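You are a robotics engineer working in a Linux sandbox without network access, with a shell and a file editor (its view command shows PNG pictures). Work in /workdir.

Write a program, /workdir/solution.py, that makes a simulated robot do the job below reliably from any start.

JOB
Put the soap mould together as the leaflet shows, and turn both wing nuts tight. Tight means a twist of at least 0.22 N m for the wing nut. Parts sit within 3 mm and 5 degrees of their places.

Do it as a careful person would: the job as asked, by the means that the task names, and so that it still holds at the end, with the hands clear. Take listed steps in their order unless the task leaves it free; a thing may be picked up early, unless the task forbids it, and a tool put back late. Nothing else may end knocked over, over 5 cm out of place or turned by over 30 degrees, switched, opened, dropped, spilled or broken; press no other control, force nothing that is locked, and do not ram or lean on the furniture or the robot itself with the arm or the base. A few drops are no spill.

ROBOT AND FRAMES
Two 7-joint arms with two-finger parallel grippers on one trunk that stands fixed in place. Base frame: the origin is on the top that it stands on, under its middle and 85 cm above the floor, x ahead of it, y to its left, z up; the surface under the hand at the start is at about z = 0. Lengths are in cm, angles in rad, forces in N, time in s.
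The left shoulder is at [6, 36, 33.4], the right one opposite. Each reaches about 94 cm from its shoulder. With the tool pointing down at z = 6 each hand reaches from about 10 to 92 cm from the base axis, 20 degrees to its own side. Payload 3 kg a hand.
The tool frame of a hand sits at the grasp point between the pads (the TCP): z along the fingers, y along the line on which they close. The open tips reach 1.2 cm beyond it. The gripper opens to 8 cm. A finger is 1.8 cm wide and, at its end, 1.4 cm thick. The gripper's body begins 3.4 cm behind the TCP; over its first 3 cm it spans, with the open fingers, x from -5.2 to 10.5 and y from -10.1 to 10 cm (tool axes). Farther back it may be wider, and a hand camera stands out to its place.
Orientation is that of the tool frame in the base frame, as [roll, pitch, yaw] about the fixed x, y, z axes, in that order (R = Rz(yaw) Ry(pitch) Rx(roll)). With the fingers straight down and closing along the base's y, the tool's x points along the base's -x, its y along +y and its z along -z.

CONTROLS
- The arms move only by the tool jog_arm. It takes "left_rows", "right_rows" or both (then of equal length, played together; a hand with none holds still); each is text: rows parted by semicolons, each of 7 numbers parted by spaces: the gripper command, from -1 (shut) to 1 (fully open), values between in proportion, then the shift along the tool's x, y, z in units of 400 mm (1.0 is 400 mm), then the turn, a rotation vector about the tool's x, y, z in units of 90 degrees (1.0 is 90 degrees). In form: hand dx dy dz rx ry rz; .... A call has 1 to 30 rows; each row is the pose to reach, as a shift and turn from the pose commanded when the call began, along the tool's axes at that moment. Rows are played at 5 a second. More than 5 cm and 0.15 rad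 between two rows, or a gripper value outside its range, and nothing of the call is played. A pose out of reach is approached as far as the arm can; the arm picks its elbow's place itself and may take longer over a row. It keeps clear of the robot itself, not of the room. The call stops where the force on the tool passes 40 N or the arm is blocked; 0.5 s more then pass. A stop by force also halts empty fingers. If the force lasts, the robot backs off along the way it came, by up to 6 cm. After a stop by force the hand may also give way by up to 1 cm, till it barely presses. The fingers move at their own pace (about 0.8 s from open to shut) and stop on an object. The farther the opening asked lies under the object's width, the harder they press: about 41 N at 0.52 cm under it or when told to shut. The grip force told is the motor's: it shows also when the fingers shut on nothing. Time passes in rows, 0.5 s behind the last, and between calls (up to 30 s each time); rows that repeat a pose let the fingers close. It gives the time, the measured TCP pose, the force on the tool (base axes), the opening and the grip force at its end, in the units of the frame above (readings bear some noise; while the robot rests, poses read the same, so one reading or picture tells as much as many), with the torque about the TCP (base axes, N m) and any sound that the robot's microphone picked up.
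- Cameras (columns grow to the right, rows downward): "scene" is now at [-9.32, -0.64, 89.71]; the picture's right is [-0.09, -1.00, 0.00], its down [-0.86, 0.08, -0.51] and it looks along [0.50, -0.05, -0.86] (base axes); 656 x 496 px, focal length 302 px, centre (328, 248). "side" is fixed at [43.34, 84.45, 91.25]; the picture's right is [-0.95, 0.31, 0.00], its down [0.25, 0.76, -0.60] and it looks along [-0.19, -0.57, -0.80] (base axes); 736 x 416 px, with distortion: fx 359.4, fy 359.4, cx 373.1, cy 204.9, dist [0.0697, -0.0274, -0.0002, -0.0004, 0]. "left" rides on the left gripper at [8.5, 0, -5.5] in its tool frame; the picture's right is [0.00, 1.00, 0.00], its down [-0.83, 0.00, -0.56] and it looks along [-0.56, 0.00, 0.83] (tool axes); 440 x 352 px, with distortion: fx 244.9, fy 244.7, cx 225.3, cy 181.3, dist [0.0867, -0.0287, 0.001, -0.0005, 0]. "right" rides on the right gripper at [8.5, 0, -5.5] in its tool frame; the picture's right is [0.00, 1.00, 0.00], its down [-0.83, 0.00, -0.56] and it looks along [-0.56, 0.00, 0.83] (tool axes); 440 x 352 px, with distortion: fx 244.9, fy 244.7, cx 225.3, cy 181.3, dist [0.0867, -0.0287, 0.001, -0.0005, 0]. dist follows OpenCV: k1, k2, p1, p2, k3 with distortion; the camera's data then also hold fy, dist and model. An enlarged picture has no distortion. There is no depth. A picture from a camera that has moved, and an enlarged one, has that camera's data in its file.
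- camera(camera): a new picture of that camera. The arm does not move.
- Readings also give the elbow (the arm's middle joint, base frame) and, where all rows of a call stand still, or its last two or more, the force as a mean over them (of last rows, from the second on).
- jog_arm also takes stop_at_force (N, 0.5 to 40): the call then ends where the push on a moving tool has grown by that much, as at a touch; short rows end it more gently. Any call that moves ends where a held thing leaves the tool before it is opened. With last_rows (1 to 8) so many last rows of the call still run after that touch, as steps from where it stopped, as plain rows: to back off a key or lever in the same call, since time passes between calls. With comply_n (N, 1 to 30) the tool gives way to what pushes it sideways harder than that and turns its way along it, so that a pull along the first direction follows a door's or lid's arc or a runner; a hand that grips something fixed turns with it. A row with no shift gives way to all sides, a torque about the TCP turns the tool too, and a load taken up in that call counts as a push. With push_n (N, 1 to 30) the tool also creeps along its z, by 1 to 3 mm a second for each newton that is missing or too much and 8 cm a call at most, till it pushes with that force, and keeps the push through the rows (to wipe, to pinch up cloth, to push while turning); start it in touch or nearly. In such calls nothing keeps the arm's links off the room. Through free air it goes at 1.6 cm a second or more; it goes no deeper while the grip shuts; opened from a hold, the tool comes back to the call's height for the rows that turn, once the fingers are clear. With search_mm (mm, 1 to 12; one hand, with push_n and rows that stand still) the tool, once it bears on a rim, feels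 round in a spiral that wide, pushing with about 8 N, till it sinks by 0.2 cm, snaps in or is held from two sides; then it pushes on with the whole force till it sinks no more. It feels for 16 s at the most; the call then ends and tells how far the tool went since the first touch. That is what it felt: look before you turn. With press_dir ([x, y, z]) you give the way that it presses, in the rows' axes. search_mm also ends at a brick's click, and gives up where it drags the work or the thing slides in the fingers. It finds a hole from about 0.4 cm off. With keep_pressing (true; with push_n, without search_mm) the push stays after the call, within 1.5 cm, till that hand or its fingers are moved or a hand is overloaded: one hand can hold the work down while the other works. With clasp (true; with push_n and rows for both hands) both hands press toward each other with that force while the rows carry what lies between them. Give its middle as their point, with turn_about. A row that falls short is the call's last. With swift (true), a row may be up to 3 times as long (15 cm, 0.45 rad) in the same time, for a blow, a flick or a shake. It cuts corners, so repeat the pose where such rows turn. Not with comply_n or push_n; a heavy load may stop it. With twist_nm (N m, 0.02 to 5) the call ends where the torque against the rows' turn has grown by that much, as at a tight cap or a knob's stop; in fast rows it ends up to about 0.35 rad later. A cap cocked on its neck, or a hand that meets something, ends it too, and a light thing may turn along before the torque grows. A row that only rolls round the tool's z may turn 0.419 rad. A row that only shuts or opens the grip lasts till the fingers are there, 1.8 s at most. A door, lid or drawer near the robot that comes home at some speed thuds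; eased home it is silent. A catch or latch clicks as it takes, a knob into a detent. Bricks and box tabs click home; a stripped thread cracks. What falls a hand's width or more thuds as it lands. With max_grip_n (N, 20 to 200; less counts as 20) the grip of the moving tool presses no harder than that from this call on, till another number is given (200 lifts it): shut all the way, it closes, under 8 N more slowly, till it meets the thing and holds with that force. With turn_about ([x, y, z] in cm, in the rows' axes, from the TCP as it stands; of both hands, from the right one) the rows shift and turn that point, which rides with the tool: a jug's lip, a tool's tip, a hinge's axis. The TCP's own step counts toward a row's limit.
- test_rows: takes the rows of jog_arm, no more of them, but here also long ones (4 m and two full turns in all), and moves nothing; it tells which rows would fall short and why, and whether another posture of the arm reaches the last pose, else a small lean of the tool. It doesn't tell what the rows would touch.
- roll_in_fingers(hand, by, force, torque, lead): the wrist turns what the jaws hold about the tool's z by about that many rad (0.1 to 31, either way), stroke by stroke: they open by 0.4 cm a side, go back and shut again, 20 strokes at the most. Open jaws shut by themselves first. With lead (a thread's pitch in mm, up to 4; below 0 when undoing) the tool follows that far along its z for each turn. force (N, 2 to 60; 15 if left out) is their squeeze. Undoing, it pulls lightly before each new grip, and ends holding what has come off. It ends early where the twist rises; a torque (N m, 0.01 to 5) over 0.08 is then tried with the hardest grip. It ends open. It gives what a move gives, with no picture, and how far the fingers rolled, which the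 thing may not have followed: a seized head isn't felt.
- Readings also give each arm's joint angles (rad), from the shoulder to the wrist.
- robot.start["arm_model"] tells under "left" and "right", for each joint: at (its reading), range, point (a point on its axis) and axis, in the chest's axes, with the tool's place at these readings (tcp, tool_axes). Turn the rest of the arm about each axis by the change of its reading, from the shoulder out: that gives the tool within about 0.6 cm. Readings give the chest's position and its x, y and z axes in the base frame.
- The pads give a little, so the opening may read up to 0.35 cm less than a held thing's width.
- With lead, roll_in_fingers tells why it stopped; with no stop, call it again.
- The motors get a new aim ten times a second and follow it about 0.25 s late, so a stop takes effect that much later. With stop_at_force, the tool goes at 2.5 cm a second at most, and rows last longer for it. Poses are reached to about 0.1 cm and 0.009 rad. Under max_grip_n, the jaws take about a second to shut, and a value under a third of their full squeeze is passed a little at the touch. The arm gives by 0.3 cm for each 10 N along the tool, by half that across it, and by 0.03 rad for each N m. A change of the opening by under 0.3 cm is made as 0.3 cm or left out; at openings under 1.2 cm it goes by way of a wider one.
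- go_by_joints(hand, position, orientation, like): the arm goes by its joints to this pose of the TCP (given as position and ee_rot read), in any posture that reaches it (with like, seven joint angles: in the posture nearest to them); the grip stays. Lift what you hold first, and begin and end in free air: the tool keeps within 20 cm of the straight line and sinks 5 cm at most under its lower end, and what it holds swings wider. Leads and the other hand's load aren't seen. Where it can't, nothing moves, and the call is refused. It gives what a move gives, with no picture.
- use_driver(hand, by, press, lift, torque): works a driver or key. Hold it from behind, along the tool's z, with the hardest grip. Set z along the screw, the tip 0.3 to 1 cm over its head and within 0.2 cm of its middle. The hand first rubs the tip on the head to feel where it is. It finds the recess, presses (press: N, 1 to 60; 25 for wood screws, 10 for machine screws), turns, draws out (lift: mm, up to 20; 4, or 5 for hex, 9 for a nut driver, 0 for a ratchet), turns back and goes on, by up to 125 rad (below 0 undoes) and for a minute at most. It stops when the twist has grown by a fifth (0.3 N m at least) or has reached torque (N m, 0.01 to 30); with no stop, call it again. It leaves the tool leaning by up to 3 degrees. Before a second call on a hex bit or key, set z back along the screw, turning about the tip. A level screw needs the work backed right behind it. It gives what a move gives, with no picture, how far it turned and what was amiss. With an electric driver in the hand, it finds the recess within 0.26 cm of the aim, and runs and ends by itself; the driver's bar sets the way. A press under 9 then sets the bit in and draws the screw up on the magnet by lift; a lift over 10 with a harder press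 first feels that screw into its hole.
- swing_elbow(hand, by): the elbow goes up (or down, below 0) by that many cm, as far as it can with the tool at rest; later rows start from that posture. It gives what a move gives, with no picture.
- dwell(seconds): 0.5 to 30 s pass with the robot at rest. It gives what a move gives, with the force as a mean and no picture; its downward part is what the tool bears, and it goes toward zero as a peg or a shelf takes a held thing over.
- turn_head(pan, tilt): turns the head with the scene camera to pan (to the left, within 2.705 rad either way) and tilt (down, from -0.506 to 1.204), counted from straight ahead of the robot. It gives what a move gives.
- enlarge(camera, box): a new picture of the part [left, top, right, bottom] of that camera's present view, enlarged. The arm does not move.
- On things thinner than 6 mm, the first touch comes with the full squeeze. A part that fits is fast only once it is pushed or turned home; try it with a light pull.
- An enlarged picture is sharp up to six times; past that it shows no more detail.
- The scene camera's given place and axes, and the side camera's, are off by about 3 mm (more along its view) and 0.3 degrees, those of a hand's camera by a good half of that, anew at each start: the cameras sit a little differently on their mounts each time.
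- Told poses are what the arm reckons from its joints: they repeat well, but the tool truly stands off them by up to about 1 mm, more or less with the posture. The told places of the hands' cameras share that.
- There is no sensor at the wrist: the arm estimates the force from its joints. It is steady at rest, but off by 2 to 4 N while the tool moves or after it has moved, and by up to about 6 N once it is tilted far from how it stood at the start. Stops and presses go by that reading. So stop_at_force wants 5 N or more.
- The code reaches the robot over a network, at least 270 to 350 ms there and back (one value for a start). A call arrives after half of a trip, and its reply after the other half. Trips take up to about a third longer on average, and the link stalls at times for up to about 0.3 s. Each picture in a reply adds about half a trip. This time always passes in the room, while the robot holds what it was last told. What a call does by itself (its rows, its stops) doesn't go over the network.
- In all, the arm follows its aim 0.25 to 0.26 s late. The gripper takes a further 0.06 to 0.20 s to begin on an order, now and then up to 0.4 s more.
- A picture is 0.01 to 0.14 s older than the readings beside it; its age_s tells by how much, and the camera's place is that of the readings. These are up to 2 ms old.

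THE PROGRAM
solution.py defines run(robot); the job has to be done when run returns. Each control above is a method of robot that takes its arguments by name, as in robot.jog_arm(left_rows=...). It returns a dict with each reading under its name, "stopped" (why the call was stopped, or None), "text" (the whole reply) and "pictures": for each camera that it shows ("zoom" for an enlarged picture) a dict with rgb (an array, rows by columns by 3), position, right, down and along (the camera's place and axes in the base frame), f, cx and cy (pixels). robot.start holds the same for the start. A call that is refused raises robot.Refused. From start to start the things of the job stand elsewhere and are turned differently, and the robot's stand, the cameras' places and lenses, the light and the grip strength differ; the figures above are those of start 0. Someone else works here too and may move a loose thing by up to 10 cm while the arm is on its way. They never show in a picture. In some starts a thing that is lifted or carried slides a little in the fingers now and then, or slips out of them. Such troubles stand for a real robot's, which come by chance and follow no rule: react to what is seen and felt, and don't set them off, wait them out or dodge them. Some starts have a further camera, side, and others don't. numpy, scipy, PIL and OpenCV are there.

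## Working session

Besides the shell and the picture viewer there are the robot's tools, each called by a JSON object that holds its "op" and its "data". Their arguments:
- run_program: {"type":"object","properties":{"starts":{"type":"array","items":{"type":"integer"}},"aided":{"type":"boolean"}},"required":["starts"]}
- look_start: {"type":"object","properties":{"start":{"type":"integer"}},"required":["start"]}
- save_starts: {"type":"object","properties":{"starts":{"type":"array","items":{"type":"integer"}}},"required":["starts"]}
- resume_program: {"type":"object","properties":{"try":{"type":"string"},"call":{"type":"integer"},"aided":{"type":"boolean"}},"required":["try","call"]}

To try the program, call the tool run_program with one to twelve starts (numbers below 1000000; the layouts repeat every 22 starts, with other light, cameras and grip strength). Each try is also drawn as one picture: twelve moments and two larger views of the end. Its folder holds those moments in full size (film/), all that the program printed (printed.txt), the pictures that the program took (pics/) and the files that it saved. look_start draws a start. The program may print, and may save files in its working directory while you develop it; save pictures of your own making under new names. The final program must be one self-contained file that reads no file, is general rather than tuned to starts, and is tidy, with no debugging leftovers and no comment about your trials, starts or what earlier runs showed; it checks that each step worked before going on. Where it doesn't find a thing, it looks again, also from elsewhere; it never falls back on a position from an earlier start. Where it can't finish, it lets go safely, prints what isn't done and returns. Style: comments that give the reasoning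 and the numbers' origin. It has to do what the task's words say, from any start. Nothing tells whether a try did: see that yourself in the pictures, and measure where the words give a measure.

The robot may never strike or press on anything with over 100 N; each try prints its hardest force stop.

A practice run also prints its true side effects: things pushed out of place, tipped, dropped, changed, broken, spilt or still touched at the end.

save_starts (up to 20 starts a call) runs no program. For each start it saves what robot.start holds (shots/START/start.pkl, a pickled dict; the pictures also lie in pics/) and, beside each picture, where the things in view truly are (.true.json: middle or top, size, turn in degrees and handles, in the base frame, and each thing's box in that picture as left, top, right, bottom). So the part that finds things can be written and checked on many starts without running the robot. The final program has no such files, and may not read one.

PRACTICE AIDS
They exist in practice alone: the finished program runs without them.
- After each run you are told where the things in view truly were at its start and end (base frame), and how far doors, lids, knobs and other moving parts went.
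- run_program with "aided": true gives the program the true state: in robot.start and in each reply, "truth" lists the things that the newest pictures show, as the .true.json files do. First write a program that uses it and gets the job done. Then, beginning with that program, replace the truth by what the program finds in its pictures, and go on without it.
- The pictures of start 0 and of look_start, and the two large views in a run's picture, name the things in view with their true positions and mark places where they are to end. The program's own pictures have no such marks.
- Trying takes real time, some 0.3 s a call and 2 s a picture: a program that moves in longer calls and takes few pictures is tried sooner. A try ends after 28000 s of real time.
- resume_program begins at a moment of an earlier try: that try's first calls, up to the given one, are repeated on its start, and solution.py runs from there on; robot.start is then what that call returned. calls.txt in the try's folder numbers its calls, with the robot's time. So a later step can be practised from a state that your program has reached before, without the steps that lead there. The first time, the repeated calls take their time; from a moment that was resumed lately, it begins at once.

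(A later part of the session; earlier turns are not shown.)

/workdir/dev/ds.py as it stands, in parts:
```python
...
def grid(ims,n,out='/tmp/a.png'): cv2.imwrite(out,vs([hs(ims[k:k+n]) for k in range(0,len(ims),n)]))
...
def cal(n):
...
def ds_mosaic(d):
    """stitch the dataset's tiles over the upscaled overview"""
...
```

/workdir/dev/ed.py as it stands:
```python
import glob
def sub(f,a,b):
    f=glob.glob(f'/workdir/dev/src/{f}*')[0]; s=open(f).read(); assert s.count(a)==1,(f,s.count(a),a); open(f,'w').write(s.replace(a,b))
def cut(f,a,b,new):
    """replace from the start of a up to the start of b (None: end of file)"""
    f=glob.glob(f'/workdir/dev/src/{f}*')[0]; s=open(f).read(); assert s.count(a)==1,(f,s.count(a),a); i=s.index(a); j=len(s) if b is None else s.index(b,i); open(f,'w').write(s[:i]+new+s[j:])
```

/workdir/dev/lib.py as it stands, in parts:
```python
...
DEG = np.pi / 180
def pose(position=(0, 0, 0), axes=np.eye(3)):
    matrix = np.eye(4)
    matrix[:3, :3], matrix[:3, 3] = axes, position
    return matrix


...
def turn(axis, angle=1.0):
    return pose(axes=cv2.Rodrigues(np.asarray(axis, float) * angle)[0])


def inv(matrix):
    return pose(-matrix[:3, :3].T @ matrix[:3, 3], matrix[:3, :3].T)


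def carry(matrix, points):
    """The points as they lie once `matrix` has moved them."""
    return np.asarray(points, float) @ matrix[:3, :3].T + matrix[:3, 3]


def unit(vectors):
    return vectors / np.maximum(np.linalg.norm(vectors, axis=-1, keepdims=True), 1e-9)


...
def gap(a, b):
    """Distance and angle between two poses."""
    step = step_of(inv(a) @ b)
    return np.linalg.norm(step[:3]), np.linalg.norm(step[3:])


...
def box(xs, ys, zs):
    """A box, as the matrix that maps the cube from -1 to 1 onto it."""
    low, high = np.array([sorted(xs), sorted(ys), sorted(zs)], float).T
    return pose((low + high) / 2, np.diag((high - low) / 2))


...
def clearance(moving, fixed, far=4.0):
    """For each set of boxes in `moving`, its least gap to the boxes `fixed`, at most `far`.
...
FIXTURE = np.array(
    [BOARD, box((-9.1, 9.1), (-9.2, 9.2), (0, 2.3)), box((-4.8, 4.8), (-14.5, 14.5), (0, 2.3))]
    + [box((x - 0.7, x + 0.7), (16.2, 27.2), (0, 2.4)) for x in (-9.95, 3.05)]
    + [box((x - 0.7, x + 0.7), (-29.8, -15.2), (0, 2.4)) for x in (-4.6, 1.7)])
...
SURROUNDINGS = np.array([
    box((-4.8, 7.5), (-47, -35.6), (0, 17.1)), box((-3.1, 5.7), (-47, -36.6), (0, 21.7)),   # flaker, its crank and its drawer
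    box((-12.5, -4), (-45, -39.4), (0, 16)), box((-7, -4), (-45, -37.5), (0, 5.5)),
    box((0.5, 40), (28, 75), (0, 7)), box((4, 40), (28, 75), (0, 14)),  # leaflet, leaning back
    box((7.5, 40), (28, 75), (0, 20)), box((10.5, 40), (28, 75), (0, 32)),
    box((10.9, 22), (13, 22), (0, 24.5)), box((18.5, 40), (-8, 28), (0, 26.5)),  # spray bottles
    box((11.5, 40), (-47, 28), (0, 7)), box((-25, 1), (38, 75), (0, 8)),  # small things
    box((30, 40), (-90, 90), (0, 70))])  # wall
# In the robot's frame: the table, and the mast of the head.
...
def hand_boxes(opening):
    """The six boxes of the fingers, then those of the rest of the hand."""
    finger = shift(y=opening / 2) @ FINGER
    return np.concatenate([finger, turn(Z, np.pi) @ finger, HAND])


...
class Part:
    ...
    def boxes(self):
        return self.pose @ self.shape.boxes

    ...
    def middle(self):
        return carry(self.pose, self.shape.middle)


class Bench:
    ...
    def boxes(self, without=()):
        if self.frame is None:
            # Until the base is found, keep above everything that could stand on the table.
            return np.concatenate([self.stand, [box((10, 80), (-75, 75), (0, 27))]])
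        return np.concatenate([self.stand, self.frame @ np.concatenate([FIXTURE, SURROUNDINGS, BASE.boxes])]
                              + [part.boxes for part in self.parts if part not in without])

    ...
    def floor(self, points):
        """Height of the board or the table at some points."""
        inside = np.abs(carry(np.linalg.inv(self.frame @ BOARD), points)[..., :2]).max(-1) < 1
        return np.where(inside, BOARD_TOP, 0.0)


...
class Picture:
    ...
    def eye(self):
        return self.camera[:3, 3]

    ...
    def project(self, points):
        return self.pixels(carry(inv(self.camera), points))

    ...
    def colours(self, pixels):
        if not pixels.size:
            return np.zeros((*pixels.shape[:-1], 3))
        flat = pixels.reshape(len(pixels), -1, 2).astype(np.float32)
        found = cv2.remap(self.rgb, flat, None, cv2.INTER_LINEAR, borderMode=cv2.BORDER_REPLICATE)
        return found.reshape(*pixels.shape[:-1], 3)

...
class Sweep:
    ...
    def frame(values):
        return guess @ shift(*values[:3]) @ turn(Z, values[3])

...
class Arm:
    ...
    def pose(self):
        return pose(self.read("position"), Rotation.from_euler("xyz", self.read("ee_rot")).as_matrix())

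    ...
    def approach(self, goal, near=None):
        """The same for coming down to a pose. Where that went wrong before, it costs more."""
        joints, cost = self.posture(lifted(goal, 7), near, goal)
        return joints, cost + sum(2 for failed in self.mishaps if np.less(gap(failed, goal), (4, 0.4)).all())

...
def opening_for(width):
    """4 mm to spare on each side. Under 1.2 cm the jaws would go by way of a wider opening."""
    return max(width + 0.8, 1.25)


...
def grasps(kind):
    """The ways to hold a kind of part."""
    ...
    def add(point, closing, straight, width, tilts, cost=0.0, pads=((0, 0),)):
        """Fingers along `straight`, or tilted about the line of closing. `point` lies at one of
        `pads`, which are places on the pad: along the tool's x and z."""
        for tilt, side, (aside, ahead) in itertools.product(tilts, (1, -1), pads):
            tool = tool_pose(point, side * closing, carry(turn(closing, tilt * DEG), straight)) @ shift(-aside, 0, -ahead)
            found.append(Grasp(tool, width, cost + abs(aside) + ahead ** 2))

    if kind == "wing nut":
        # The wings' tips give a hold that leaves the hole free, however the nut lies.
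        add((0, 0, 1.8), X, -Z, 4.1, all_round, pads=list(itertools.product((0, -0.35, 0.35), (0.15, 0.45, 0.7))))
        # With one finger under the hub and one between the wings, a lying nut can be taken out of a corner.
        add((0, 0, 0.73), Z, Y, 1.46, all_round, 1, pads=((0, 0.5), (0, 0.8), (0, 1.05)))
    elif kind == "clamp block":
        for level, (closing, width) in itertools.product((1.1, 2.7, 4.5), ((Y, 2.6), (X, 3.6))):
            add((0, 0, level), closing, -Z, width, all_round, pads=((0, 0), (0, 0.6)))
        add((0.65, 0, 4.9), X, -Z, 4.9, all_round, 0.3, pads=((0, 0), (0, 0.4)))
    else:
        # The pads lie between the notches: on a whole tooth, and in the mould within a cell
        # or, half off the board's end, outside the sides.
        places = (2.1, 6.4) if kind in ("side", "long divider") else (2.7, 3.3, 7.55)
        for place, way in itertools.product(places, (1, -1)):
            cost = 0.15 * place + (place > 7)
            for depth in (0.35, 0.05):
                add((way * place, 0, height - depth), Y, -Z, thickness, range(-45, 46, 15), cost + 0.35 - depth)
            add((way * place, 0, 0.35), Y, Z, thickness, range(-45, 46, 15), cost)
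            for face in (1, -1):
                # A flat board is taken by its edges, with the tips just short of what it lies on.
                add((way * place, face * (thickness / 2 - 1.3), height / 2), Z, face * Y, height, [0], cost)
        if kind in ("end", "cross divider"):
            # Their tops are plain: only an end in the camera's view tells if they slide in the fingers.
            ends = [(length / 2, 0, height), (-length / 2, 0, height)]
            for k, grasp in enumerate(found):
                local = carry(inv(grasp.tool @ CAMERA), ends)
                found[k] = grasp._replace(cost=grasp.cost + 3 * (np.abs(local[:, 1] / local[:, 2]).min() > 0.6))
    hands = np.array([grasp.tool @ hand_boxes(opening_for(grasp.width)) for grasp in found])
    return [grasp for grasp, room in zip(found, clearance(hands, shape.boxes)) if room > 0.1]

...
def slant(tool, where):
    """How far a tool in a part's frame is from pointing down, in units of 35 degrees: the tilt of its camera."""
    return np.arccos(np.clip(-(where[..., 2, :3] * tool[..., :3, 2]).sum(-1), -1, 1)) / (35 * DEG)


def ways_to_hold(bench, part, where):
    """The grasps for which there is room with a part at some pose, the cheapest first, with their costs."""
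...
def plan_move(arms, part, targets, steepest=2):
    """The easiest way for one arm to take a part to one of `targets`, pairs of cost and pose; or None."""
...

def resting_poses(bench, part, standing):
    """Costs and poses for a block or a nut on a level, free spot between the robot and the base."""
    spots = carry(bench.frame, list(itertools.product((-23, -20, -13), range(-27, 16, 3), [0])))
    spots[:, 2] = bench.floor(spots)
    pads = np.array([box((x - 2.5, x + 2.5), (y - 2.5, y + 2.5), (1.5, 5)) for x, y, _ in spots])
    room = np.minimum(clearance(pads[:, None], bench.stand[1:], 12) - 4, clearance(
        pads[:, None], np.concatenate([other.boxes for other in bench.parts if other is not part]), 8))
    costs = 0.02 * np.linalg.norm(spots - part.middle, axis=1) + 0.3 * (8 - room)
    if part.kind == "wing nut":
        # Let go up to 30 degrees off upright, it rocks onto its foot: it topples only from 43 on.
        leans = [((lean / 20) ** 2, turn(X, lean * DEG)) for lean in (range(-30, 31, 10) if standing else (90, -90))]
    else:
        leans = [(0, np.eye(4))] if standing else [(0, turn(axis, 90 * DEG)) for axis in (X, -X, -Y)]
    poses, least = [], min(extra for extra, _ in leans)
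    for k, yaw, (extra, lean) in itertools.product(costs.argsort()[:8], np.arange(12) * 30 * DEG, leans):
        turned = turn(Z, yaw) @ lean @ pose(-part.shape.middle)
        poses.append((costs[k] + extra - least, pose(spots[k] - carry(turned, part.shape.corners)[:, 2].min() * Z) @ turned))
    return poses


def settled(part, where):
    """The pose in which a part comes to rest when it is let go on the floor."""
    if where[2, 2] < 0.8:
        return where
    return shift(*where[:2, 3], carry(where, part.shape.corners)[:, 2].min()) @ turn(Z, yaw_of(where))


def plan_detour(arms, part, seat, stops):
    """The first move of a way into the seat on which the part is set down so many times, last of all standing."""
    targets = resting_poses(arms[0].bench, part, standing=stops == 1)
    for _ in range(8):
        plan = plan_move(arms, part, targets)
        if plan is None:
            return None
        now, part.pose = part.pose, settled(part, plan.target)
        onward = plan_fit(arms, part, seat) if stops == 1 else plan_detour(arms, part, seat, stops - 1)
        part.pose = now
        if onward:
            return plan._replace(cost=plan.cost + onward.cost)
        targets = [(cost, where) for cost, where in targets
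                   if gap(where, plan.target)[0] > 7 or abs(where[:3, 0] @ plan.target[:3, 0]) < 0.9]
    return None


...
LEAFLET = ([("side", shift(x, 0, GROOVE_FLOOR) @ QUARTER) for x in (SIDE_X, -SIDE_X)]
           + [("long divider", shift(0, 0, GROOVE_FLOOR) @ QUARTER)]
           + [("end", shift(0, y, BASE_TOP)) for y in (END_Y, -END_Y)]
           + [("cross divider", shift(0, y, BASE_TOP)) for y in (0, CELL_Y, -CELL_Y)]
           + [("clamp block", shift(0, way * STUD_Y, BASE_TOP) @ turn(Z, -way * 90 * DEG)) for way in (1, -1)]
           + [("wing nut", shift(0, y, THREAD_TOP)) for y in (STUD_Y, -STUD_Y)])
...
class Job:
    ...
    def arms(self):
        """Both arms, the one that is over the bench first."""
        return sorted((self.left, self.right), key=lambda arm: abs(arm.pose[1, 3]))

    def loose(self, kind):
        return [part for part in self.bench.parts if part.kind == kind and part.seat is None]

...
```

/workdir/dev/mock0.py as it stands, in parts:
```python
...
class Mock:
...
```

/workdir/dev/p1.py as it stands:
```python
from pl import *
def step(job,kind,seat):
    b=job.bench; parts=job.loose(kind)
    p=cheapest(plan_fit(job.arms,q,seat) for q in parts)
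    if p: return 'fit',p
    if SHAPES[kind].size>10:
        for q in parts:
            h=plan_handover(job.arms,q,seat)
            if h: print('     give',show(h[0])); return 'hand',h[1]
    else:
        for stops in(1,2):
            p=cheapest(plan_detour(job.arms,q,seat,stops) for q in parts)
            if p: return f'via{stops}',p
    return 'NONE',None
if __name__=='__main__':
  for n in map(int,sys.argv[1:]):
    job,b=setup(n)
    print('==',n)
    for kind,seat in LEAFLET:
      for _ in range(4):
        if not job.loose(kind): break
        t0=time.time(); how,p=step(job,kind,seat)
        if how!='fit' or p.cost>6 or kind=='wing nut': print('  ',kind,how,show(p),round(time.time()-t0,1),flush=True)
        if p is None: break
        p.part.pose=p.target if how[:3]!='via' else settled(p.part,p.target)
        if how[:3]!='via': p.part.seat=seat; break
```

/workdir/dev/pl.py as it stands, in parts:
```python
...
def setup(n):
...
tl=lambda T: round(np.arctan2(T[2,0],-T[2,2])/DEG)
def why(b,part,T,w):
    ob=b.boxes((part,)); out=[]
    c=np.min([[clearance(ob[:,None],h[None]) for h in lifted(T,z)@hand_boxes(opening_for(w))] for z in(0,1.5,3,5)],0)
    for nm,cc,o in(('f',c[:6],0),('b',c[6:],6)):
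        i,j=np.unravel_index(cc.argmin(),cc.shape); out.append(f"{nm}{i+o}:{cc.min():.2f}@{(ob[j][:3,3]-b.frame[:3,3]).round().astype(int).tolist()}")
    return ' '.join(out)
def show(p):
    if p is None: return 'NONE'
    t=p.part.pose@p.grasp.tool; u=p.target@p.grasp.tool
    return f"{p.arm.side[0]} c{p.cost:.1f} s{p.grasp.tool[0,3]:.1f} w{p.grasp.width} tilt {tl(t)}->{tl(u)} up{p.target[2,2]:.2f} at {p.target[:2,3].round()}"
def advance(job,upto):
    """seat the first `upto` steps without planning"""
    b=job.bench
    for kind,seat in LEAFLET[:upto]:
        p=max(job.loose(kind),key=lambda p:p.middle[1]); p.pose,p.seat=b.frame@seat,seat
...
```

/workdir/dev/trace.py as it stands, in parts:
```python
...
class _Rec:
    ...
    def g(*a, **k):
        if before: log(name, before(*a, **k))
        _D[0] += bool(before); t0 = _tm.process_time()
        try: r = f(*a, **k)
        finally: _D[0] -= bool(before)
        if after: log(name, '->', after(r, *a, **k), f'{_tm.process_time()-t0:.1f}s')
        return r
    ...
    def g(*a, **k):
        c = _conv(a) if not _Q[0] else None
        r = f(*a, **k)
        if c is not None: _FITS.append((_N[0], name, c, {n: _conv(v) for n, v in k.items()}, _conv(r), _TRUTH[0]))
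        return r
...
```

```bash
cd /workdir && cat > dev/p2.py <<'E'
from pl import *
def stuck(job,p,n=4):
    b=job.bench; print(' ',p.kind,p.middle,(p.middle-b.frame[:3,3])[:2],'X',p.pose[:3,0],'Z',p.pose[:3,2]); ways=ways_to_hold(b,p,p.pose)
    ok=[(c,g,[round(float(a.approach(p.pose@g.tool)[1]),1) for a in(job.left,job.right)]) for c,g in ways]
    print('   ways',len(ways),'reach',[(g.width,tl(p.pose@g.tool),round(c,1),r) for c,g,r in ok if min(r)<99][:12],'unreach',sorted({(g.width,tl(p.pose@g.tool)) for c,g,r in ok if min(r)>99}))
    for w in {g.width for g in grasps(p.kind)}:
        gs=[g for g in grasps(p.kind) if g.width==w and slant(g.tool,p.pose)<1.5]
        if not gs: continue
        H=np.array([p.pose@g.tool@hand_boxes(opening_for(w)) for g in gs]); ob=b.boxes((p,))
        f=clearance(H[:,:6],ob)-.04; bd=clearance(H[:,6:],ob)-.3
        for k in np.argsort(-np.minimum(f,bd))[:2]: print('    ',w,tl(p.pose@gs[k].tool),gs[k].tool[:3,3],why(b,p,p.pose@gs[k].tool,w))
if __name__=='__main__':
  for n,k in((1,10),(5,10),(9,10),(12,10),(15,10),(16,10),(3,9),(7,9),(6,9),(18,4)):
    job,b=setup(n); advance(job,k); print('==',n)
    for p in job.loose(LEAFLET[k][0]):
        stuck(job,p)
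E
dev/py dev/p2.py | cut -c1-260
```

```text
== 1
  wing nut [ 42.73 -17.87   1.74] [  6.09 -16.13] X [ 0.92 -0.4  -0.02] Z [-0.4  -0.92  0.04]
   ways 0 reach [] unreach []
     1.46 -1 [-0.    0.5   0.73] f3:-0.25@[0, 0, 1] b6:-1.12@[26, -9, 4]
     1.46 -1 [-0.    0.8   0.73] f3:-0.25@[0, 0, 1] b6:-1.12@[26, -9, 4]
     4.1 -8 [0.   0.75 1.58] f0:-0.41@[0, 0, 1] b6:-1.73@[26, -9, 4]
     4.1 8 [0.   0.75 1.58] f3:-0.41@[0, 0, 1] b6:-1.73@[26, -9, 4]
  wing nut [ 24.72 -16.56   1.73] [-11.92 -14.81] X [1.   0.05 0.03] Z [ 0.05 -1.    0.03]
   ways 38 reach [(1.46, -1, np.float64(2.2), [0.3, inf]), (1.46, -1, np.float64(2.2), [0.3, inf]), (4.1, 2, np.float64(2.3), [0.1, inf]), (4.1, -2, np.float64(2.3), [0.1, inf]), (1.46, 9, np.float64(2.4), [0.1, inf]), (1.46, 11, np.float64(2.5), [0.1, inf]), 
     1.46 -1 [-0.    1.05  0.73] f0:0.58@[-3, -1, 0] b7:1.47@[-6, 0, 5]
     1.46 9 [0.18 1.03 0.73] f0:0.48@[-3, -1, 0] b7:1.42@[-6, 0, 5]
     4.1 -2 [0.   0.7  2.15] f3:0.25@[-3, -1, 0] b6:0.51@[0, -11, 5]
     4.1 2 [0.   0.7  2.15] f0:0.25@[-3, -1, 0] b6:0.51@[0, -11, 5]
== 5
  wing nut [ 18.97 -25.26   0.86] [-17.94 -23.76] X [-0.95  0.16 -0.27] Z [0.15 0.99 0.06]
   ways 0 reach [] unreach []
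     1.46 -4 [-0.36  0.99  0.73] f3:0.01@[-3, -1, 0] b6:0.09@[-31, -35, 5]
     1.46 -4 [-0.27  0.75  0.73] f3:0.01@[-3, -1, 0] b6:0.07@[-31, -35, 5]
     4.1 -6 [0.   0.75 1.58] f3:-0.68@[-7, 1, -5] b11:1.01@[-31, -35, 21]
     4.1 -6 [0.   0.69 1.92] f3:-0.71@[-7, 1, -5] b11:1.31@[-31, -35, 5]
  wing nut [23.92 -9.93  1.73] [-12.99  -8.43] X [ 0.99 -0.12  0.  ] Z [-0.12 -0.99  0.03]
   ways 8 reach [(1.46, 10, np.float64(2.4), [0.1, inf]), (1.46, 10, np.float64(3.0), [0.1, inf]), (1.46, 20, np.float64(3.0), [0.2, 1.9]), (1.46, -10, np.float64(3.0), [0.8, inf]), (1.46, 20, np.float64(3.2), [0.2, 1.7]), (1.46, -10, np.float64(3.3), [0.7, in
     1.46 -10 [-0.18  1.03  0.73] f0:0.45@[-3, -1, 0] b7:0.91@[0, -9, 5]
     1.46 10 [-0.18  1.03  0.73] f3:0.45@[-3, -1, 0] b8:1.48@[0, -9, 5]
     4.1 39 [0.   0.54 2.25] f3:-0.12@[-3, -1, 0] b6:0.22@[-6, 0, 5]
     4.1 49 [0.   0.72 2.11] f0:0.02@[0, 0, 1] b7:0.08@[-3, -1, 0]
== 9
  wing nut [ 19.31 -14.38   0.96] [-17.57 -12.65] X [0.11 0.99 0.02] Z [ 0.98 -0.11  0.16]
   ways 0 reach [] unreach []
     1.46 1 [-0.    1.05  0.73] f0:0.03@[-3, -1, 0] b6:1.81@[-6, 0, 5]
     1.46 -1 [-0.    1.05  0.73] f3:0.03@[-3, -1, 0] b6:1.81@[-6, 0, 5]
     4.1 -1 [0.   0.75 1.58] f3:-0.28@[-3, -1, 0] b8:1.32@[-6, 0, 5]
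     4.1 1 [0.   0.75 1.58] f0:-0.28@[-3, -1, 0] b6:3.11@[-16, -27, 2]
  wing nut [ 21.5  -29.49   1.74] [-15.38 -27.76] X [ 0.5  -0.87  0.01] Z [-0.87 -0.5   0.03]
   ways 12 reach [(4.1, -12, np.float64(1.8), [0.2, inf]), (4.1, -2, np.float64(2.1), [0.5, inf]), (4.1, -2, np.float64(2.2), [0.5, inf]), (4.1, -12, np.float64(2.2), [0.3, inf]), (4.1, -12, np.float64(2.3), [0.1, inf]), (4.1, 32, np.float64(2.9), [0.1, inf]),
     1.46 -19 [0.36 0.99 0.73] f3:0.29@[-3, -1, 0] b6:-2.68@[-31, -34, 5]
     1.46 19 [0.36 0.99 0.73] f0:0.29@[-3, -1, 0] b6:-2.68@[-31, -34, 5]
     4.1 -2 [0.  0.7 1.8] f3:0.28@[-3, -1, 0] b7:0.56@[-31, -34, 5]
     4.1 -2 [0.   0.7  1.45] f3:0.26@[-3, -1, 0] b7:0.91@[-31, -34, 5]
== 12
  wing nut [ 20.95 -12.66   1.73] [-10.88 -10.92] X [ 0.33 -0.94  0.01] Z [-0.94 -0.33  0.03]
   ways 10 reach [(4.1, 18, np.float64(2.0), [0.7, inf]), (4.1, 18, np.float64(2.1), [0.6, inf]), (4.1, 8, np.float64(2.1), [0.5, inf]), (4.1, 8, np.float64(2.4), [0.5, inf]), (4.1, 8, np.float64(2.7), [0.5, inf])] unreach [(4.1, -28), (4.1, -18), (4.1, 28), (
     1.46 0 [-0.    1.05  0.73] f1:-0.60@[0, -9, 5] b6:-1.34@[0, -9, 5]
     1.46 0 [-0.    1.05  0.73] f4:-0.60@[0, -9, 5] b6:-1.34@[0, -9, 5]
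     4.1 8 [0.   0.75 1.58] f3:0.25@[-3, -1, 0] b8:0.76@[0, -11, 5]
     4.1 8 [0.   0.69 1.92] f3:0.20@[-3, -1, 0] b8:0.89@[0, -9, 5]
  wing nut [ 15.24 -13.44   1.69] [-16.6 -11.7] X [-0.93  0.38 -0.01] Z [0.38 0.92 0.03]
   ways 46 reach [(4.1, 2, np.float64(1.2), [0.9, inf]), (4.1, -2, np.float64(1.2), [1.0, inf]), (4.1, 2, np.float64(1.5), [0.9, inf]), (4.1, -2, np.float64(1.5), [1.0, inf]), (4.1, -2, np.float64(1.6), [0.9, inf]), (4.1, 2, np.float64(1.6), [0.9, inf]), (4.1,
     1.46 0 [-0.    1.05  0.73] f3:0.58@[-3, -1, 0] b8:2.70@[-32, 2, 3]
     1.46 0 [-0.    1.05  0.73] f0:0.58@[-3, -1, 0] b8:3.26@[-6, 0, 5]
     4.1 -2 [0.   0.7  2.15] f3:0.33@[-3, -1, 0] b6:1.31@[-32, 2, 3]
     4.1 2 [0.   0.7  2.15] f0:0.33@[-3, -1, 0] b6:1.31@[-32, 2, 3]
== 15
  wing nut [ 18.28 -24.23   1.73] [-13.52 -27.24] X [ 0.74  0.68 -0.01] Z [ 0.68 -0.74  0.03]
   ways 8 reach [(1.46, 0, np.float64(2.1), [0.5, inf]), (1.46, 0, np.float64(2.1), [0.5, inf]), (1.46, -10, np.float64(2.4), [0.5, inf]), (1.46, 0, np.float64(2.6), [0.5, inf]), (1.46, -10, np.float64(2.6), [0.5, inf]), (1.46, -20, np.float64(3.6), [0.5, inf]
     1.46 0 [-0.    1.05  0.73] f3:0.61@[-3, -1, 0] b6:2.11@[-5, -41, 3]
     1.46 -10 [0.18 1.03 0.73] f3:0.46@[-3, -1, 0] b6:2.12@[-5, -41, 3]
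     4.1 52 [0.   0.18 1.04] f3:-0.44@[-3, -1, 0] b6:-2.52@[-26, -39, 5]
     4.1 52 [0.   0.45 1.26] f3:-0.17@[-3, -1, 0] b6:-2.53@[-26, -39, 5]
  wing nut [ 14.18 -19.27   0.83] [-17.61 -22.29] X [0.59 0.74 0.31] Z [ 0.78 -0.63  0.04]
   ways 0 reach [] unreach []
     1.46 -2 [0.36 0.99 0.73] f0:-0.19@[-3, -1, 0] b6:2.89@[-14, -27, 2]
     1.46 8 [0.18 1.03 0.73] f0:-0.26@[-3, -1, 0] b11:0.22@[-26, -39, 21]
     4.1 42 [0.   0.31 1.08] f0:-1.49@[-2, -3, -4] b6:-1.32@[-34, -39, 5]
     4.1 42 [0.   0.12 1.24] f0:-1.67@[-2, -3, -4] b6:-1.41@[-2, -3, -4]
== 16
  wing nut [14.23 -7.47  0.96] [-17.21 -10.76] X [ 0.12  0.99 -0.01] Z [ 0.98 -0.12  0.17]
   ways 0 reach [] unreach []
     1.46 19 [-0.36  0.99  0.73] f0:-0.19@[-3, -1, 0] b6:-0.37@[-32, -3, 3]
     1.46 -19 [-0.36  0.99  0.73] f3:-0.19@[-3, -1, 0] b6:-0.37@[-32, -3, 3]
     4.1 0 [0.   0.63 2.27] f0:-0.31@[-3, -1, 0] b8:0.29@[-37, -3, 50]
     4.1 0 [0.   0.69 1.92] f0:-0.31@[-3, -1, 0] b8:-0.06@[-37, -3, 50]
== 3
  clamp block [16.07 -9.94  2.46] [-20.72 -13.19] X [-0. -0.  1.] Z [-1.    0.06 -0.  ]
   ways 52 reach [(2.6, 0, np.float64(0.0), [0.5, inf]), (2.6, 0, np.float64(0.0), [0.7, inf]), (2.6, 10, np.float64(0.2), [1.0, inf]), (2.6, 10, np.float64(0.2), [1.2, inf]), (2.6, -10, np.float64(0.2), [0.5, inf]), (2.6, 10, np.float64(0.2), [0.7, inf]), (2.
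     2.6 0 [0.6 0.  1.1] f0:1.21@[-7, -3, -4] b8:2.19@[-6, 0, 5]
     2.6 0 [0.6 0.  1.1] f3:1.21@[-7, -3, -4] b8:2.67@[-43, -3, 50]
== 7
  clamp block [ 16.36 -24.85   1.34] [-20.37 -23.05] X [ 0.17 -0.98  0.  ] Z [-0.98 -0.17  0.01]
   ways 10 reach [(3.6, -1, np.float64(0.4), [0.5, inf]), (3.6, -11, np.float64(0.5), [0.4, inf]), (3.6, -21, np.float64(0.9), [0.3, inf]), (3.6, -21, np.float64(0.9), [0.1, inf]), (3.6, -1, np.float64(1.2), [0.5, inf]), (3.6, -11, np.float64(1.3), [0.4, inf])
     3.6 -1 [0.  0.6 1.1] f3:0.69@[-7, 2, -5] b6:1.60@[-31, -34, 5]
     3.6 -11 [0.   0.59 1.  ] f3:0.55@[-7, 2, -5] b6:2.31@[-31, -34, 5]
     4.9 -31 [0.65 0.35 4.7 ] f3:0.19@[-7, 2, -5] b8:-0.56@[-3, -1, 0]
     4.9 31 [0.65 0.35 4.7 ] f0:0.19@[-7, 2, -5] b8:-0.71@[-31, -34, 21]
== 6
  clamp block [ 16.03 -14.43   1.32] [-20.86 -22.86] X [-0.6  -0.8   0.01] Z [-0.8  0.6  0. ]
   ways 0 reach [] unreach []
     3.6 20 [0.   0.56 1.31] f3:-0.04@[-3, -1, 0] b11:2.40@[-43, -8, 50]
     3.6 -20 [0.   0.56 1.31] f0:-0.04@[-3, -1, 0] b8:1.84@[-37, -8, 3]
     4.9 10 [0.65 0.39 4.97] f3:-0.06@[-18, -19, 1] b11:3.40@[-43, -8, 50]
     4.9 30 [0.65 0.35 4.7 ] f0:-0.19@[-18, -19, 1] b7:1.47@[-3, -1, 0]
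== 18
  end [ 17.09 -19.66   0.64] [-19.69 -23.03] X [ 0.05 -1.    0.  ] Z [-1.   -0.05 -0.01]
   ways 0 reach [] unreach []
     4.4 0 [-7.55  0.7   2.2 ] f3:-0.70@[-3, -1, 0] b6:1.70@[-14, -15, 2]
     4.4 0 [-7.55  0.7   2.2 ] f0:-0.70@[-3, -1, 0] b6:1.70@[-14, -15, 2]
```

```bash
cd /workdir && cat > /tmp/t.py <<'E'
from pl import *
import lib
pm=lib.plan_move; D=[0]
def g(arms,part,targets,steepest=2):
    t0=time.time(); r=pm(arms,part,targets,steepest); print(len(targets),part.middle.round(),part.pose[:3,2].round(1),show(r),round(time.time()-t0,1)); return r
lib.plan_move=g
for n in (3,7):
    job,b=setup(n); advance(job,9); kind,seat=LEAFLET[9]; p=job.loose(kind)[0]
    print(show(plan_detour(job.arms,p,seat,2)))
E
dev/py /tmp/t.py | cut -c1-200
```

```text
288 [ 16. -10.   2.] [-1.   0.1 -0. ] l c2.6 s0.0 w2.6 tilt 0->0 up0.00 at [20. -6.] 1.6
96 [17. -6.  2.] [-1.  0.  0.] NONE 0.0
244 [ 16. -10.   2.] [-1.   0.1 -0. ] l c3.5 s0.5 w2.6 tilt 30->30 up0.00 at [19.  3.] 3.1
96 [17.  3.  2.] [-1.  0.  0.] NONE 0.0
208 [ 16. -10.   2.] [-1.   0.1 -0. ] l c4.7 s0.5 w2.6 tilt 30->30 up0.00 at [19. 12.] 1.7
96 [17. 12.  2.] [-1.  0.  0.] NONE 0.0
192 [ 16. -10.   2.] [-1.   0.1 -0. ] NONE 0.0
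NONE
288 [ 16. -25.   1.] [-1.  -0.2  0. ] l c3.2 s0.0 w3.6 tilt -1->0 up0.00 at [ 16. -16.] 0.4
96 [ 14. -17.   1.] [-1.  0.  0.] NONE 0.0
276 [ 16. -25.   1.] [-1.  -0.2  0. ] l c3.3 s0.0 w3.6 tilt -1->0 up0.00 at [ 16. -19.] 0.4
96 [ 14. -17.   1.] [-0.5  0.9  0. ] NONE 0.0
266 [ 16. -25.   1.] [-1.  -0.2  0. ] l c3.5 s0.0 w3.6 tilt -1->0 up0.00 at [ 16. -15.] 0.5
96 [ 14. -17.   1.] [-0.9 -0.5  0. ] NONE 0.0
254 [ 16. -25.   1.] [-1.  -0.2  0. ] l c3.7 s0.0 w3.6 tilt -1->0 up0.00 at [ 15. -12.] 0.5
96 [ 17. -14.   1.] [ 0.5 -0.9  0. ] NONE 0.0
252 [ 16. -25.   1.] [-1.  -0.2  0. ] l c3.8 s0.0 w3.6 tilt -1->0 up0.00 at [ 16. -14.] 0.6
96 [ 17. -17.   1.] [ 0. -1.  0.] NONE 0.0
240 [ 16. -25.   1.] [-1.  -0.2  0. ] l c3.8 s0.0 w3.6 tilt -11->-10 up0.00 at [ 15. -14.] 0.5
96 [ 14. -17.   1.] [-0.5 -0.9  0. ] NONE 0.0
228 [ 16. -25.   1.] [-1.  -0.2  0. ] l c3.8 s0.0 w3.6 tilt -1->0 up0.00 at [ 14. -13.] 0.5
96 [ 17. -14.   1.] [ 0.9 -0.5  0. ] NONE 0.0
218 [ 16. -25.   1.] [-1.  -0.2  0. ] l c4.1 s0.0 w3.6 tilt -21->-20 up0.00 at [ 19. -18.] 0.8
96 [ 17. -17.   1.] [-0.9  0.5  0. ] NONE 0.0
NONE
```

```bash
cd /workdir && cat > /tmp/t.py <<'E'
from pl import *
job,b=setup(3); advance(job,9); kind,seat=LEAFLET[9]; p=job.loose(kind)[0]
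pl=plan_move(job.arms,p,resting_poses(b,p,False)); p.pose=pl.target
ways=ways_to_hold(b,p,p.pose); print(len(ways)); print([(tl(p.pose@g.tool),round(slant(g.tool,np.eye(4))*35),g.tool[2,3].round(1)) for c,g in ways])
for g in grasps(kind):
    if g.width==2.6 and abs(g.tool[2,3]-4.5)<.01 and g.tool[1,1]>0: print(tl(p.pose@g.tool),round(slant(g.tool,np.eye(4))*35),why(b,p,p.pose@g.tool,2.6))
E
dev/py /tmp/t.py | cut -c1-1500
```

```text
41
[(0, 90, np.float64(1.1)), (0, 90, np.float64(2.7)), (0, 90, np.float64(4.5)), (0, 90, np.float64(2.7)), (10, 100, np.float64(1.1)), (10, 100, np.float64(2.7)), (-10, 100, np.float64(4.5)), (10, 80, np.float64(1.1)), (0, 90, np.float64(2.7)), (0, 90, np.float64(4.5)), (0, 90, np.float64(1.1)), (0, 90, np.float64(2.7)), (10, 80, np.float64(1.2)), (10, 100, np.float64(1.0)), (10, 80, np.float64(2.8)), (10, 100, np.float64(2.6)), (-10, 100, np.float64(4.4)), (-10, 80, np.float64(1.2)), (-10, 80, np.float64(1.1)), (20, 110, np.float64(4.3)), (20, 110, np.float64(2.5)), (20, 110, np.float64(0.9)), (20, 110, np.float64(2.7)), (20, 110, np.float64(1.1)), (20, 110, np.float64(4.5)), (10, 100, np.float64(4.5)), (30, 120, np.float64(4.2)), (30, 120, np.float64(0.8)), (30, 120, np.float64(2.4)), (-20, 110, np.float64(4.5)), (10, 100, np.float64(4.4)), (-20, 110, np.float64(4.3)), (10, 80, np.float64(4.6)), (0, 90, np.float64(1.1)), (0, 90, np.float64(1.1)), (30, 120, np.float64(2.7)), (30, 120, np.float64(1.1)), (40, 130, np.float64(2.3)), (-10, 80, np.float64(2.8)), (40, 130, np.float64(0.7)), (40, 130, np.float64(2.7))]
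160 110 f1:-1.68@[-7, -3, -4] b6:-8.49@[-7, -3, -4]
170 100 f1:-1.64@[-7, -3, -4] b6:-7.95@[-7, -3, -4]
-180 90 f1:-1.50@[-7, -3, -4] b6:-7.70@[-7, -3, -4]
-180 90 f1:-2.10@[-7, -3, -4] b6:-8.30@[-7, -3, -4]
-170 80 f1:-1.64@[-7, -3, -4] b6:-7.95@[-7, -3, -4]
-160 70 f1:-1.68@[-7, -3, -4] b6:-8.49@[-7, -3, -4]
-150 60 f1:-1.61@[-7, -3, -4] b6:-8.88@[-7, -3, -4]
-140 50 f1:-1.44@[-7, -3, -4] b11:-10.59@[-7, -3, -4]
-130 40 f1:-1.16@[-7, -3, -4] b11:-12.56@[-7, -3, -4]
-120 30 f1:-0.80@[-7, -3, -4] b11:-12.63@[-7, -3, -4]
-110 20 f1:-0.36@[-7, -3, -4] b11:-11.74@[-7, -3, -4]
-100 10 f1:0.14@[-7, -3, -4] b11:-8.16@[-7, -3, -4]
-90 0 f1:0.70@[-7, -3, -4] b8:-6.55@[-7, -3, -4]
-80 10 f0:0.71@[-7, -3, -4] b8:-6.65@[-7, -3, -4]
-70 20 f0:0.54@[-7, -3, -4] b8:-6.49@[-7, -3, -4]
-60 30 f0:0.42@[-7, -3, -4] b10:-5.22@[-43, -3, 50]
-50 40 f0:0.34@[-7, -3, -4] b10:-3.95@[-43, -3, 50]
-40 50 f0:0.30@[-7, -3, -4] b11:-3.72@[-43, -3, 50]
-30 60 f0:0.31@[-7, -3, -4] b11:-3.72@[-43, -3, 50]
0 90 f0:0.60@[-7, -3, -4] b8:-0.34@[-43, -3, 50]
0 90 f0:1.20@[-7, -3, -4] b8:-0.34@[-43, -3, 50]
10 100 f0:0.46@[-7, -3, -4] b8:0.97@[-43, -3, 50]
20 110 f0:0.36@[-7, -3, -4] b6:2.31@[-15, -18, 2]
```

```bash
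cd /workdir && cat > /tmp/t.py <<'E'
from pl import *
ims=[]
for n in (1,15,16,18):
    d=cal(n); p=ds_mosaic(d); F=d['frame']; k=11
    xs=np.arange(24,-26,-1/k); ys=np.arange(6,-40,-1/k)
    P=np.stack(np.broadcast_arrays(xs[:,None],ys[None,:],1.5),-1)
    im=np.clip(p.colours(p.project(carry(F,P)))[:,:,::-1],0,255).astype(np.uint8).copy()
    for B in list(FIXTURE)+list(SURROUNDINGS)+[inv(F)@s for s in Job(mock0.Mock(n)).bench.stand[1:]]:
        c=carry(B,[(1,1,0),(1,-1,0),(-1,-1,0),(-1,1,0)]); cv2.polylines(im,[np.int32(np.c_[(6-c[:,1])*k,(24-c[:,0])*k])],True,(0,255,255),1)
    ims.append(im)
grid(ims,2)
E
dev/py /tmp/t.py
```

```text
(no output)
```

View /tmp/a.png

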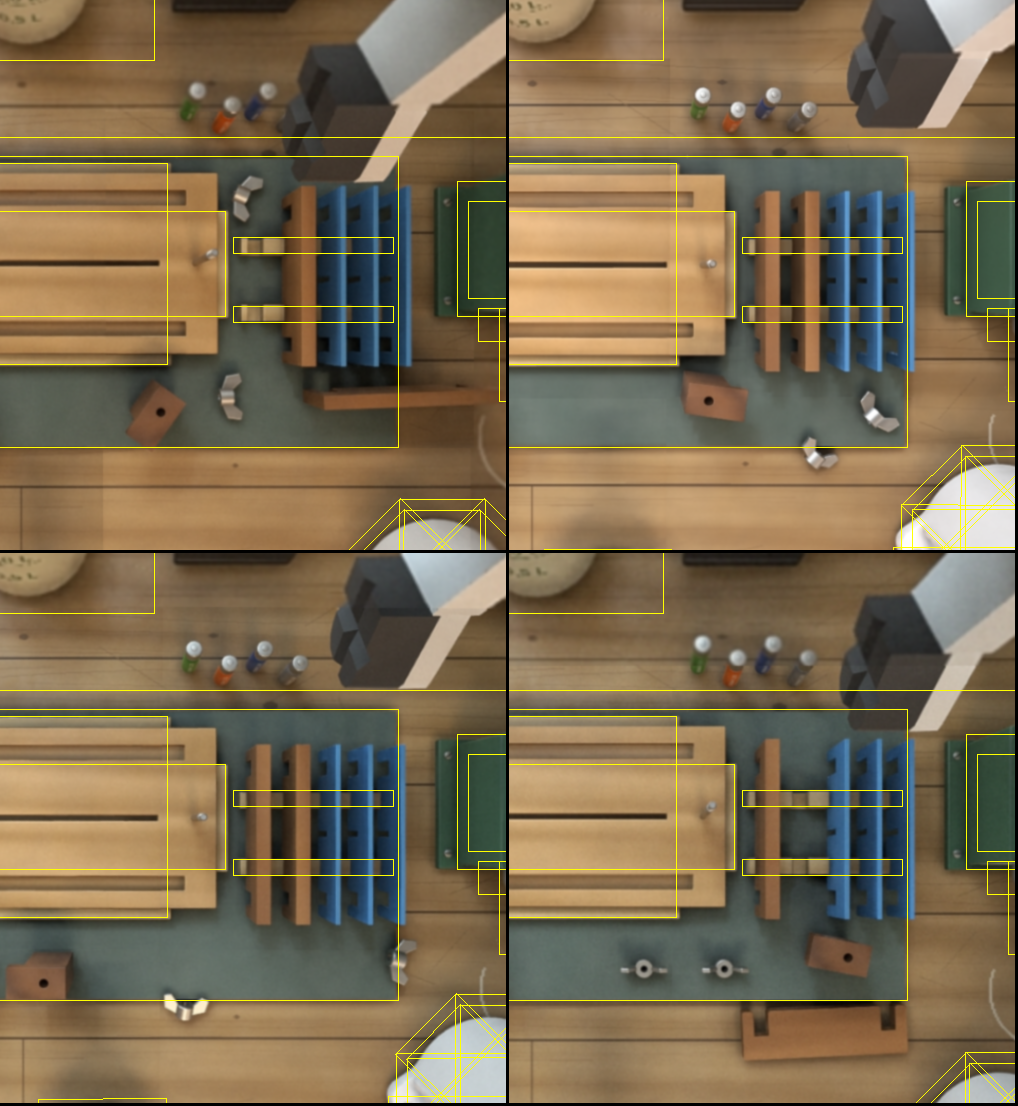

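```bash
cd /workdir && cat > /tmp/edit.py <<'E'
from ed import *
sub('25','''    box((11.5, 40), (-47, 28), (0, 7)), box((-25, 1), (38, 75), (0, 8)),  # small things
''','''    box((11.8, 16.5), (-22, -10), (0, 5.6)),  # batteries
    box((19, 40), (-47, 28), (0, 8)), box((-25, 1), (38, 75), (0, 8)),  # trays and other small things
''')
cut('60','        # The wings\' tips give','    else:\n        # The pads lie between','''        # The wings' tips give a hold that leaves the hole free, however the nut lies.
        add((0, 0, 1.8), X, -Z, 4.1, all_round, pads=list(itertools.product((0, -0.35, 0.35, -0.7, 0.7), (0.15, 0.45, 0.7))))
        # For a nut that lies in a corner or against an edge: lower down on the wings, or with
        # one finger under the hub and one between the wings.
        add((0, 0, 0.6), X, -Z, 3.95, all_round, 1.5, pads=((0, 0.45), (0, 0.7)))
        add((0, 0, 0.73), Z, Y, 1.46, all_round, 1, pads=[(0, ahead) for ahead in (0.5, 0.8, 1.05, 1.25, 1.45)])
    elif kind == "clamp block":
        for level, (closing, width) in itertools.product((1.1, 2.7, 4.5), ((Y, 2.6), (X, 3.6))):
            add((0, 0, level), closing, -Z, width, all_round, pads=((0, 0), (0, 0.6), (0, 1.1)))
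        add((0.65, 0, 4.9), X, -Z, 4.9, all_round, 0.3, pads=((0, 0), (0, 0.4)))
''')
sub('60','''                # A flat board is taken by its edges, with the tips just short of what it lies on.
                add((way * place, face * (thickness / 2 - 1.3), height / 2), Z, face * Y, height, [0], cost)
''','''                # A flat board is taken by its edges, with the tips short of what it lies on.
                add((way * place, face * (thickness / 2 - 1.3), height / 2), Z, face * Y, height, [0], cost,
                    [(0, ahead) for ahead in (0, 0.3, 0.85) if ahead < thickness - 0.3])
''')
cut('60','def resting_poses','def settled','''def resting_poses(arms, part, standing):
    """Costs and poses for a block or a nut on a level, free spot between the robot and the base."""
    bench = arms[0].bench
    spots = carry(bench.frame, list(itertools.product((-23, -20, -13), range(-27, 16, 3), [0])))
    spots[:, 2] = bench.floor(spots)
    pads = np.array([box((x - 2.5, x + 2.5), (y - 2.5, y + 2.5), (1.5, 5)) for x, y, _ in spots])
    room = np.minimum(clearance(pads[:, None], bench.stand[1:], 12) - 4, clearance(
        pads[:, None], np.concatenate([other.boxes for other in bench.parts if other is not part]), 8))
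    costs = 0.02 * np.linalg.norm(spots - part.middle, axis=1) + 0.3 * (8 - room)
    if not standing:
        leans = [(0, turn(axis, 90 * DEG)) for axis in (X, -X, -Y)[:2 + (part.kind == "clamp block")]]
    elif part.kind == "wing nut":
        # Let go up to 30 degrees off upright, it rocks onto its foot: it topples only from 43 on.
        leans = [((lean / 18) ** 2, turn(X, lean * DEG)) for lean in range(-30, 31, 10)]
    else:
        leans = [(0, np.eye(4))]
    poses = []
    for k, yaw, (extra, lean) in itertools.product(costs.argsort()[:8], np.arange(12) * 30 * DEG, leans):
        turned = turn(Z, yaw) @ lean @ pose(-part.shape.middle)
        if not standing:
            # To stand it up, a hand leans toward its top. The farther arm has room to lean its own way.
            way = max((arm.chain.shoulder - spots[k] for arm in arms), key=np.linalg.norm)
            extra = 3 * (1 - turned[:2, 2] @ unit(way[:2] * (0, 1)))
        poses.append((costs[k] + extra, pose(spots[k] - carry(turned, part.shape.corners)[:, 2].min() * Z) @ turned))
    return poses


''')
sub('60','resting_poses(arms[0].bench, part, standing','resting_poses(arms, part, standing')
sub('60','''        targets = [(cost, where) for cost, where in targets
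                   if gap(where, plan.target)[0] > 7 or abs(where[:3, 0] @ plan.target[:3, 0]) < 0.9]
''','''        targets = [(cost, where) for cost, where in targets if np.greater(gap(where, plan.target), (5, 0.7)).any()]
''')
E
PYTHONPATH=dev python /tmp/edit.py; time dev/par dev/p1.py "0 1 2 3 5 6" "7 9 12 13 15 16 18" | cut -c1-110
```

```text
== 0
   wing nut via2 l c15.7 s0.0 w4.1 tilt 0->0 up0.00 at [ 19. -16.] 20.5
   wing nut via1 l c11.9 s0.0 w4.1 tilt -20->50 up0.94 at [ 19. -20.] 9.6
   wing nut fit l c3.1 s0.0 w4.1 tilt 10->10 up1.00 at [32. 15.] 2.9
   wing nut via1 l c11.4 s0.0 w4.1 tilt 31->-30 up0.87 at [ 19. -14.] 2.0
   wing nut fit l c1.0 s0.0 w4.1 tilt 0->0 up1.00 at [32. -8.] 0.7
== 1
   wing nut via1 l c10.5 s0.0 w4.1 tilt -28->40 up0.94 at [ 23. -20.] 1.7
   wing nut fit l c3.3 s0.0 w4.1 tilt 30->30 up1.00 at [37. 10.] 0.6
   wing nut NONE NONE 0.3
== 2
   cross divider fit l c6.1 s-7.5 w0.4 tilt 0->0 up1.00 at [37. 12.] 0.3
   clamp block via1 l c7.5 s0.7 w4.9 tilt -10->-10 up1.00 at [16. -7.] 3.0
   wing nut via1 l c11.7 s0.0 w4.1 tilt 19->-40 up0.87 at [ 24. -13.] 5.0
   wing nut fit l c2.3 s0.0 w4.1 tilt 0->0 up1.00 at [37. 20.] 2.3
   wing nut via2 l c12.2 s0.2 w1.46 tilt 10->10 up0.00 at [ 24. -14.] 4.2
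   wing nut via1 l c8.3 s0.0 w4.1 tilt 40->-30 up0.94 at [ 24. -13.] 3.7
   wing nut fit l c1.0 s0.0 w4.1 tilt 0->0 up1.00 at [37. -3.] 0.7
== 3
   clamp block via2 l c13.7 s0.6 w2.6 tilt 0->0 up0.00 at [ 17. -11.] 3.7
   clamp block via1 r c10.2 s0.4 w2.6 tilt 50->-40 up1.00 at [16. -6.] 2.2
   wing nut via1 l c9.5 s0.0 w4.1 tilt 30->-30 up0.87 at [ 24. -18.] 4.3
   wing nut fit l c1.5 s0.0 w4.1 tilt 0->0 up1.00 at [37. 15.] 1.6
   wing nut via2 l c10.4 s0.0 w4.1 tilt -2->0 up0.00 at [ 24. -19.] 3.2
   wing nut via1 l c7.4 s0.0 w4.1 tilt 40->-30 up0.94 at [ 24. -18.] 2.8
   wing nut fit l c0.4 s0.0 w4.1 tilt 0->0 up1.00 at [37. -8.] 0.3
== 5
   wing nut via2 l c21.1 s-0.2 w1.46 tilt 10->10 up0.00 at [ 24. -18.] 4.3
   wing nut via1 l c16.4 s0.0 w4.1 tilt -10->50 up0.87 at [17. -2.] 3.4
   wing nut fit l c4.7 s0.0 w4.1 tilt 0->0 up1.00 at [37. 10.] 1.9
   wing nut NONE NONE 0.3
== 6
   cross divider fit l c6.1 s-7.5 w0.4 tilt 0->0 up1.00 at [37. 13.] 0.3
   clamp block via2 l c13.1 s0.0 w3.6 tilt 0->0 up0.00 at [ 25. -21.] 1.0
   clamp block via1 l c9.0 s0.7 w4.9 tilt -30->60 up1.00 at [ 23. -18.] 0.7
   wing nut via2 l c15.1 s-0.0 w1.46 tilt 16->0 up0.00 at [ 24. -14.] 12.8
   wing nut via1 l c9.6 s0.0 w4.1 tilt 40->-30 up0.94 at [ 24. -13.] 5.8
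   wing nut fit l c2.3 s0.0 w4.1 tilt 0->0 up1.00 at [37. 20.] 2.5
   wing nut via2 l c12.8 s0.2 w1.46 tilt 10->10 up0.00 at [ 24. -14.] 4.4
   wing nut via1 l c8.3 s0.0 w4.1 tilt 40->-30 up0.94 at [ 24. -13.] 3.6
   wing nut fit l c1.1 s0.0 w4.1 tilt 0->0 up1.00 at [37. -3.] 0.6
== 7
   clamp block NONE NONE 7.7
   wing nut fit l c1.3 s0.0 w4.1 tilt 9->10 up1.00 at [37. 10.] 0.9
   wing nut via2 l c17.2 s0.2 w1.46 tilt 10->10 up0.00 at [ 16. -14.] 7.6
   wing nut via1 l c10.5 s0.0 w4.1 tilt 40->-20 up0.87 at [ 17. -14.] 2.1
   wing nut fit l c1.3 s0.0 w4.1 tilt 0->0 up1.00 at [ 37. -13.] 0.5
== 9
   wing nut via2 l c15.2 s0.0 w4.1 tilt -12->-10 up0.00 at [ 24. -24.] 5.4
   wing nut via1 l c9.9 s0.0 w4.1 tilt -30->40 up0.94 at [ 24. -22.] 2.9
   wing nut fit l c1.0 s0.0 w4.1 tilt 0->0 up1.00 at [37. 10.] 0.6
   wing nut via2 l c15.5 s-0.0 w1.46 tilt -1->0 up0.00 at [ 24. -21.] 1.9
   wing nut via1 l c10.4 s0.0 w4.1 tilt -30->40 up0.94 at [ 24. -20.] 1.3
   wing nut fit l c2.7 s0.0 w4.1 tilt 30->30 up1.00 at [ 37. -13.] 0.3
== 12
   wing nut via1 l c13.4 s0.0 w4.1 tilt -18->40 up0.87 at [ 12. -17.] 4.7
   wing nut fit l c2.9 s0.0 w4.1 tilt 30->30 up1.00 at [32. 10.] 1.3
   wing nut via2 l c20.9 s0.0 w4.1 tilt 18->20 up0.00 at [ 11. -17.] 12.2
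   wing nut via1 l c10.4 s0.0 w4.1 tilt 40->-30 up0.94 at [ 19. -19.] 2.1
   wing nut fit l c0.8 s0.0 w4.1 tilt 0->0 up1.00 at [ 32. -13.] 0.5
== 13
   wing nut via2 l c16.5 s0.0 w4.1 tilt 0->0 up0.00 at [ 24. -35.] 12.8
   wing nut via1 l c10.2 s0.0 w4.1 tilt 40->-20 up0.87 at [ 24. -33.] 2.8
   wing nut fit l c2.0 s0.0 w4.1 tilt -10->-10 up1.00 at [37.  5.] 1.1
   wing nut via2 l c17.4 s-0.2 w1.46 tilt 9->10 up0.00 at [16. -7.] 9.5
   wing nut via1 l c10.9 s0.0 w4.1 tilt 40->-20 up0.87 at [ 17. -16.] 2.8
   wing nut fit l c1.3 s0.0 w4.1 tilt 0->0 up1.00 at [ 37. -18.] 0.6
== 15
   wing nut via2 l c24.3 s-0.0 w1.46 tilt 0->0 up0.00 at [ 19. -11.] 18.3
   wing nut via1 l c12.7 s0.0 w4.1 tilt -30->40 up0.94 at [ 19. -12.] 3.4
   wing nut fit l c3.6 s0.0 w4.1 tilt 30->30 up1.00 at [32. 14.] 0.6
   wing nut via2 l c18.4 s0.5 w1.46 tilt -2->-20 up0.00 at [ 18. -19.] 3.2
   wing nut via1 l c9.1 s0.0 w4.1 tilt 40->-30 up0.94 at [ 19. -18.] 2.8
   wing nut fit l c1.0 s0.0 w4.1 tilt 0->0 up1.00 at [32. -8.] 0.7
== 16
   cross divider fit l c6.2 s-7.5 w0.4 tilt 0->0 up1.00 at [31.  8.] 0.3
   wing nut NONE NONE 0.2
   wing nut NONE NONE 0.2
== 18
     give l c4.5 s-7.5 w4.4 tilt 0->-12 up0.65 at [41.  0.]
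   end hand r c0.9 s3.3 w1.2 tilt 156->-15 up1.00 at [37. -6.] 1.6
   wing nut fit l c1.6 s0.0 w4.1 tilt 0->0 up1.00 at [37. 15.] 2.2
   wing nut fit l c1.1 s0.0 w4.1 tilt 10->10 up1.00 at [37. -8.] 0.3
real	2m20.068s
user	4m30.590s
sys	0m3.511s
```

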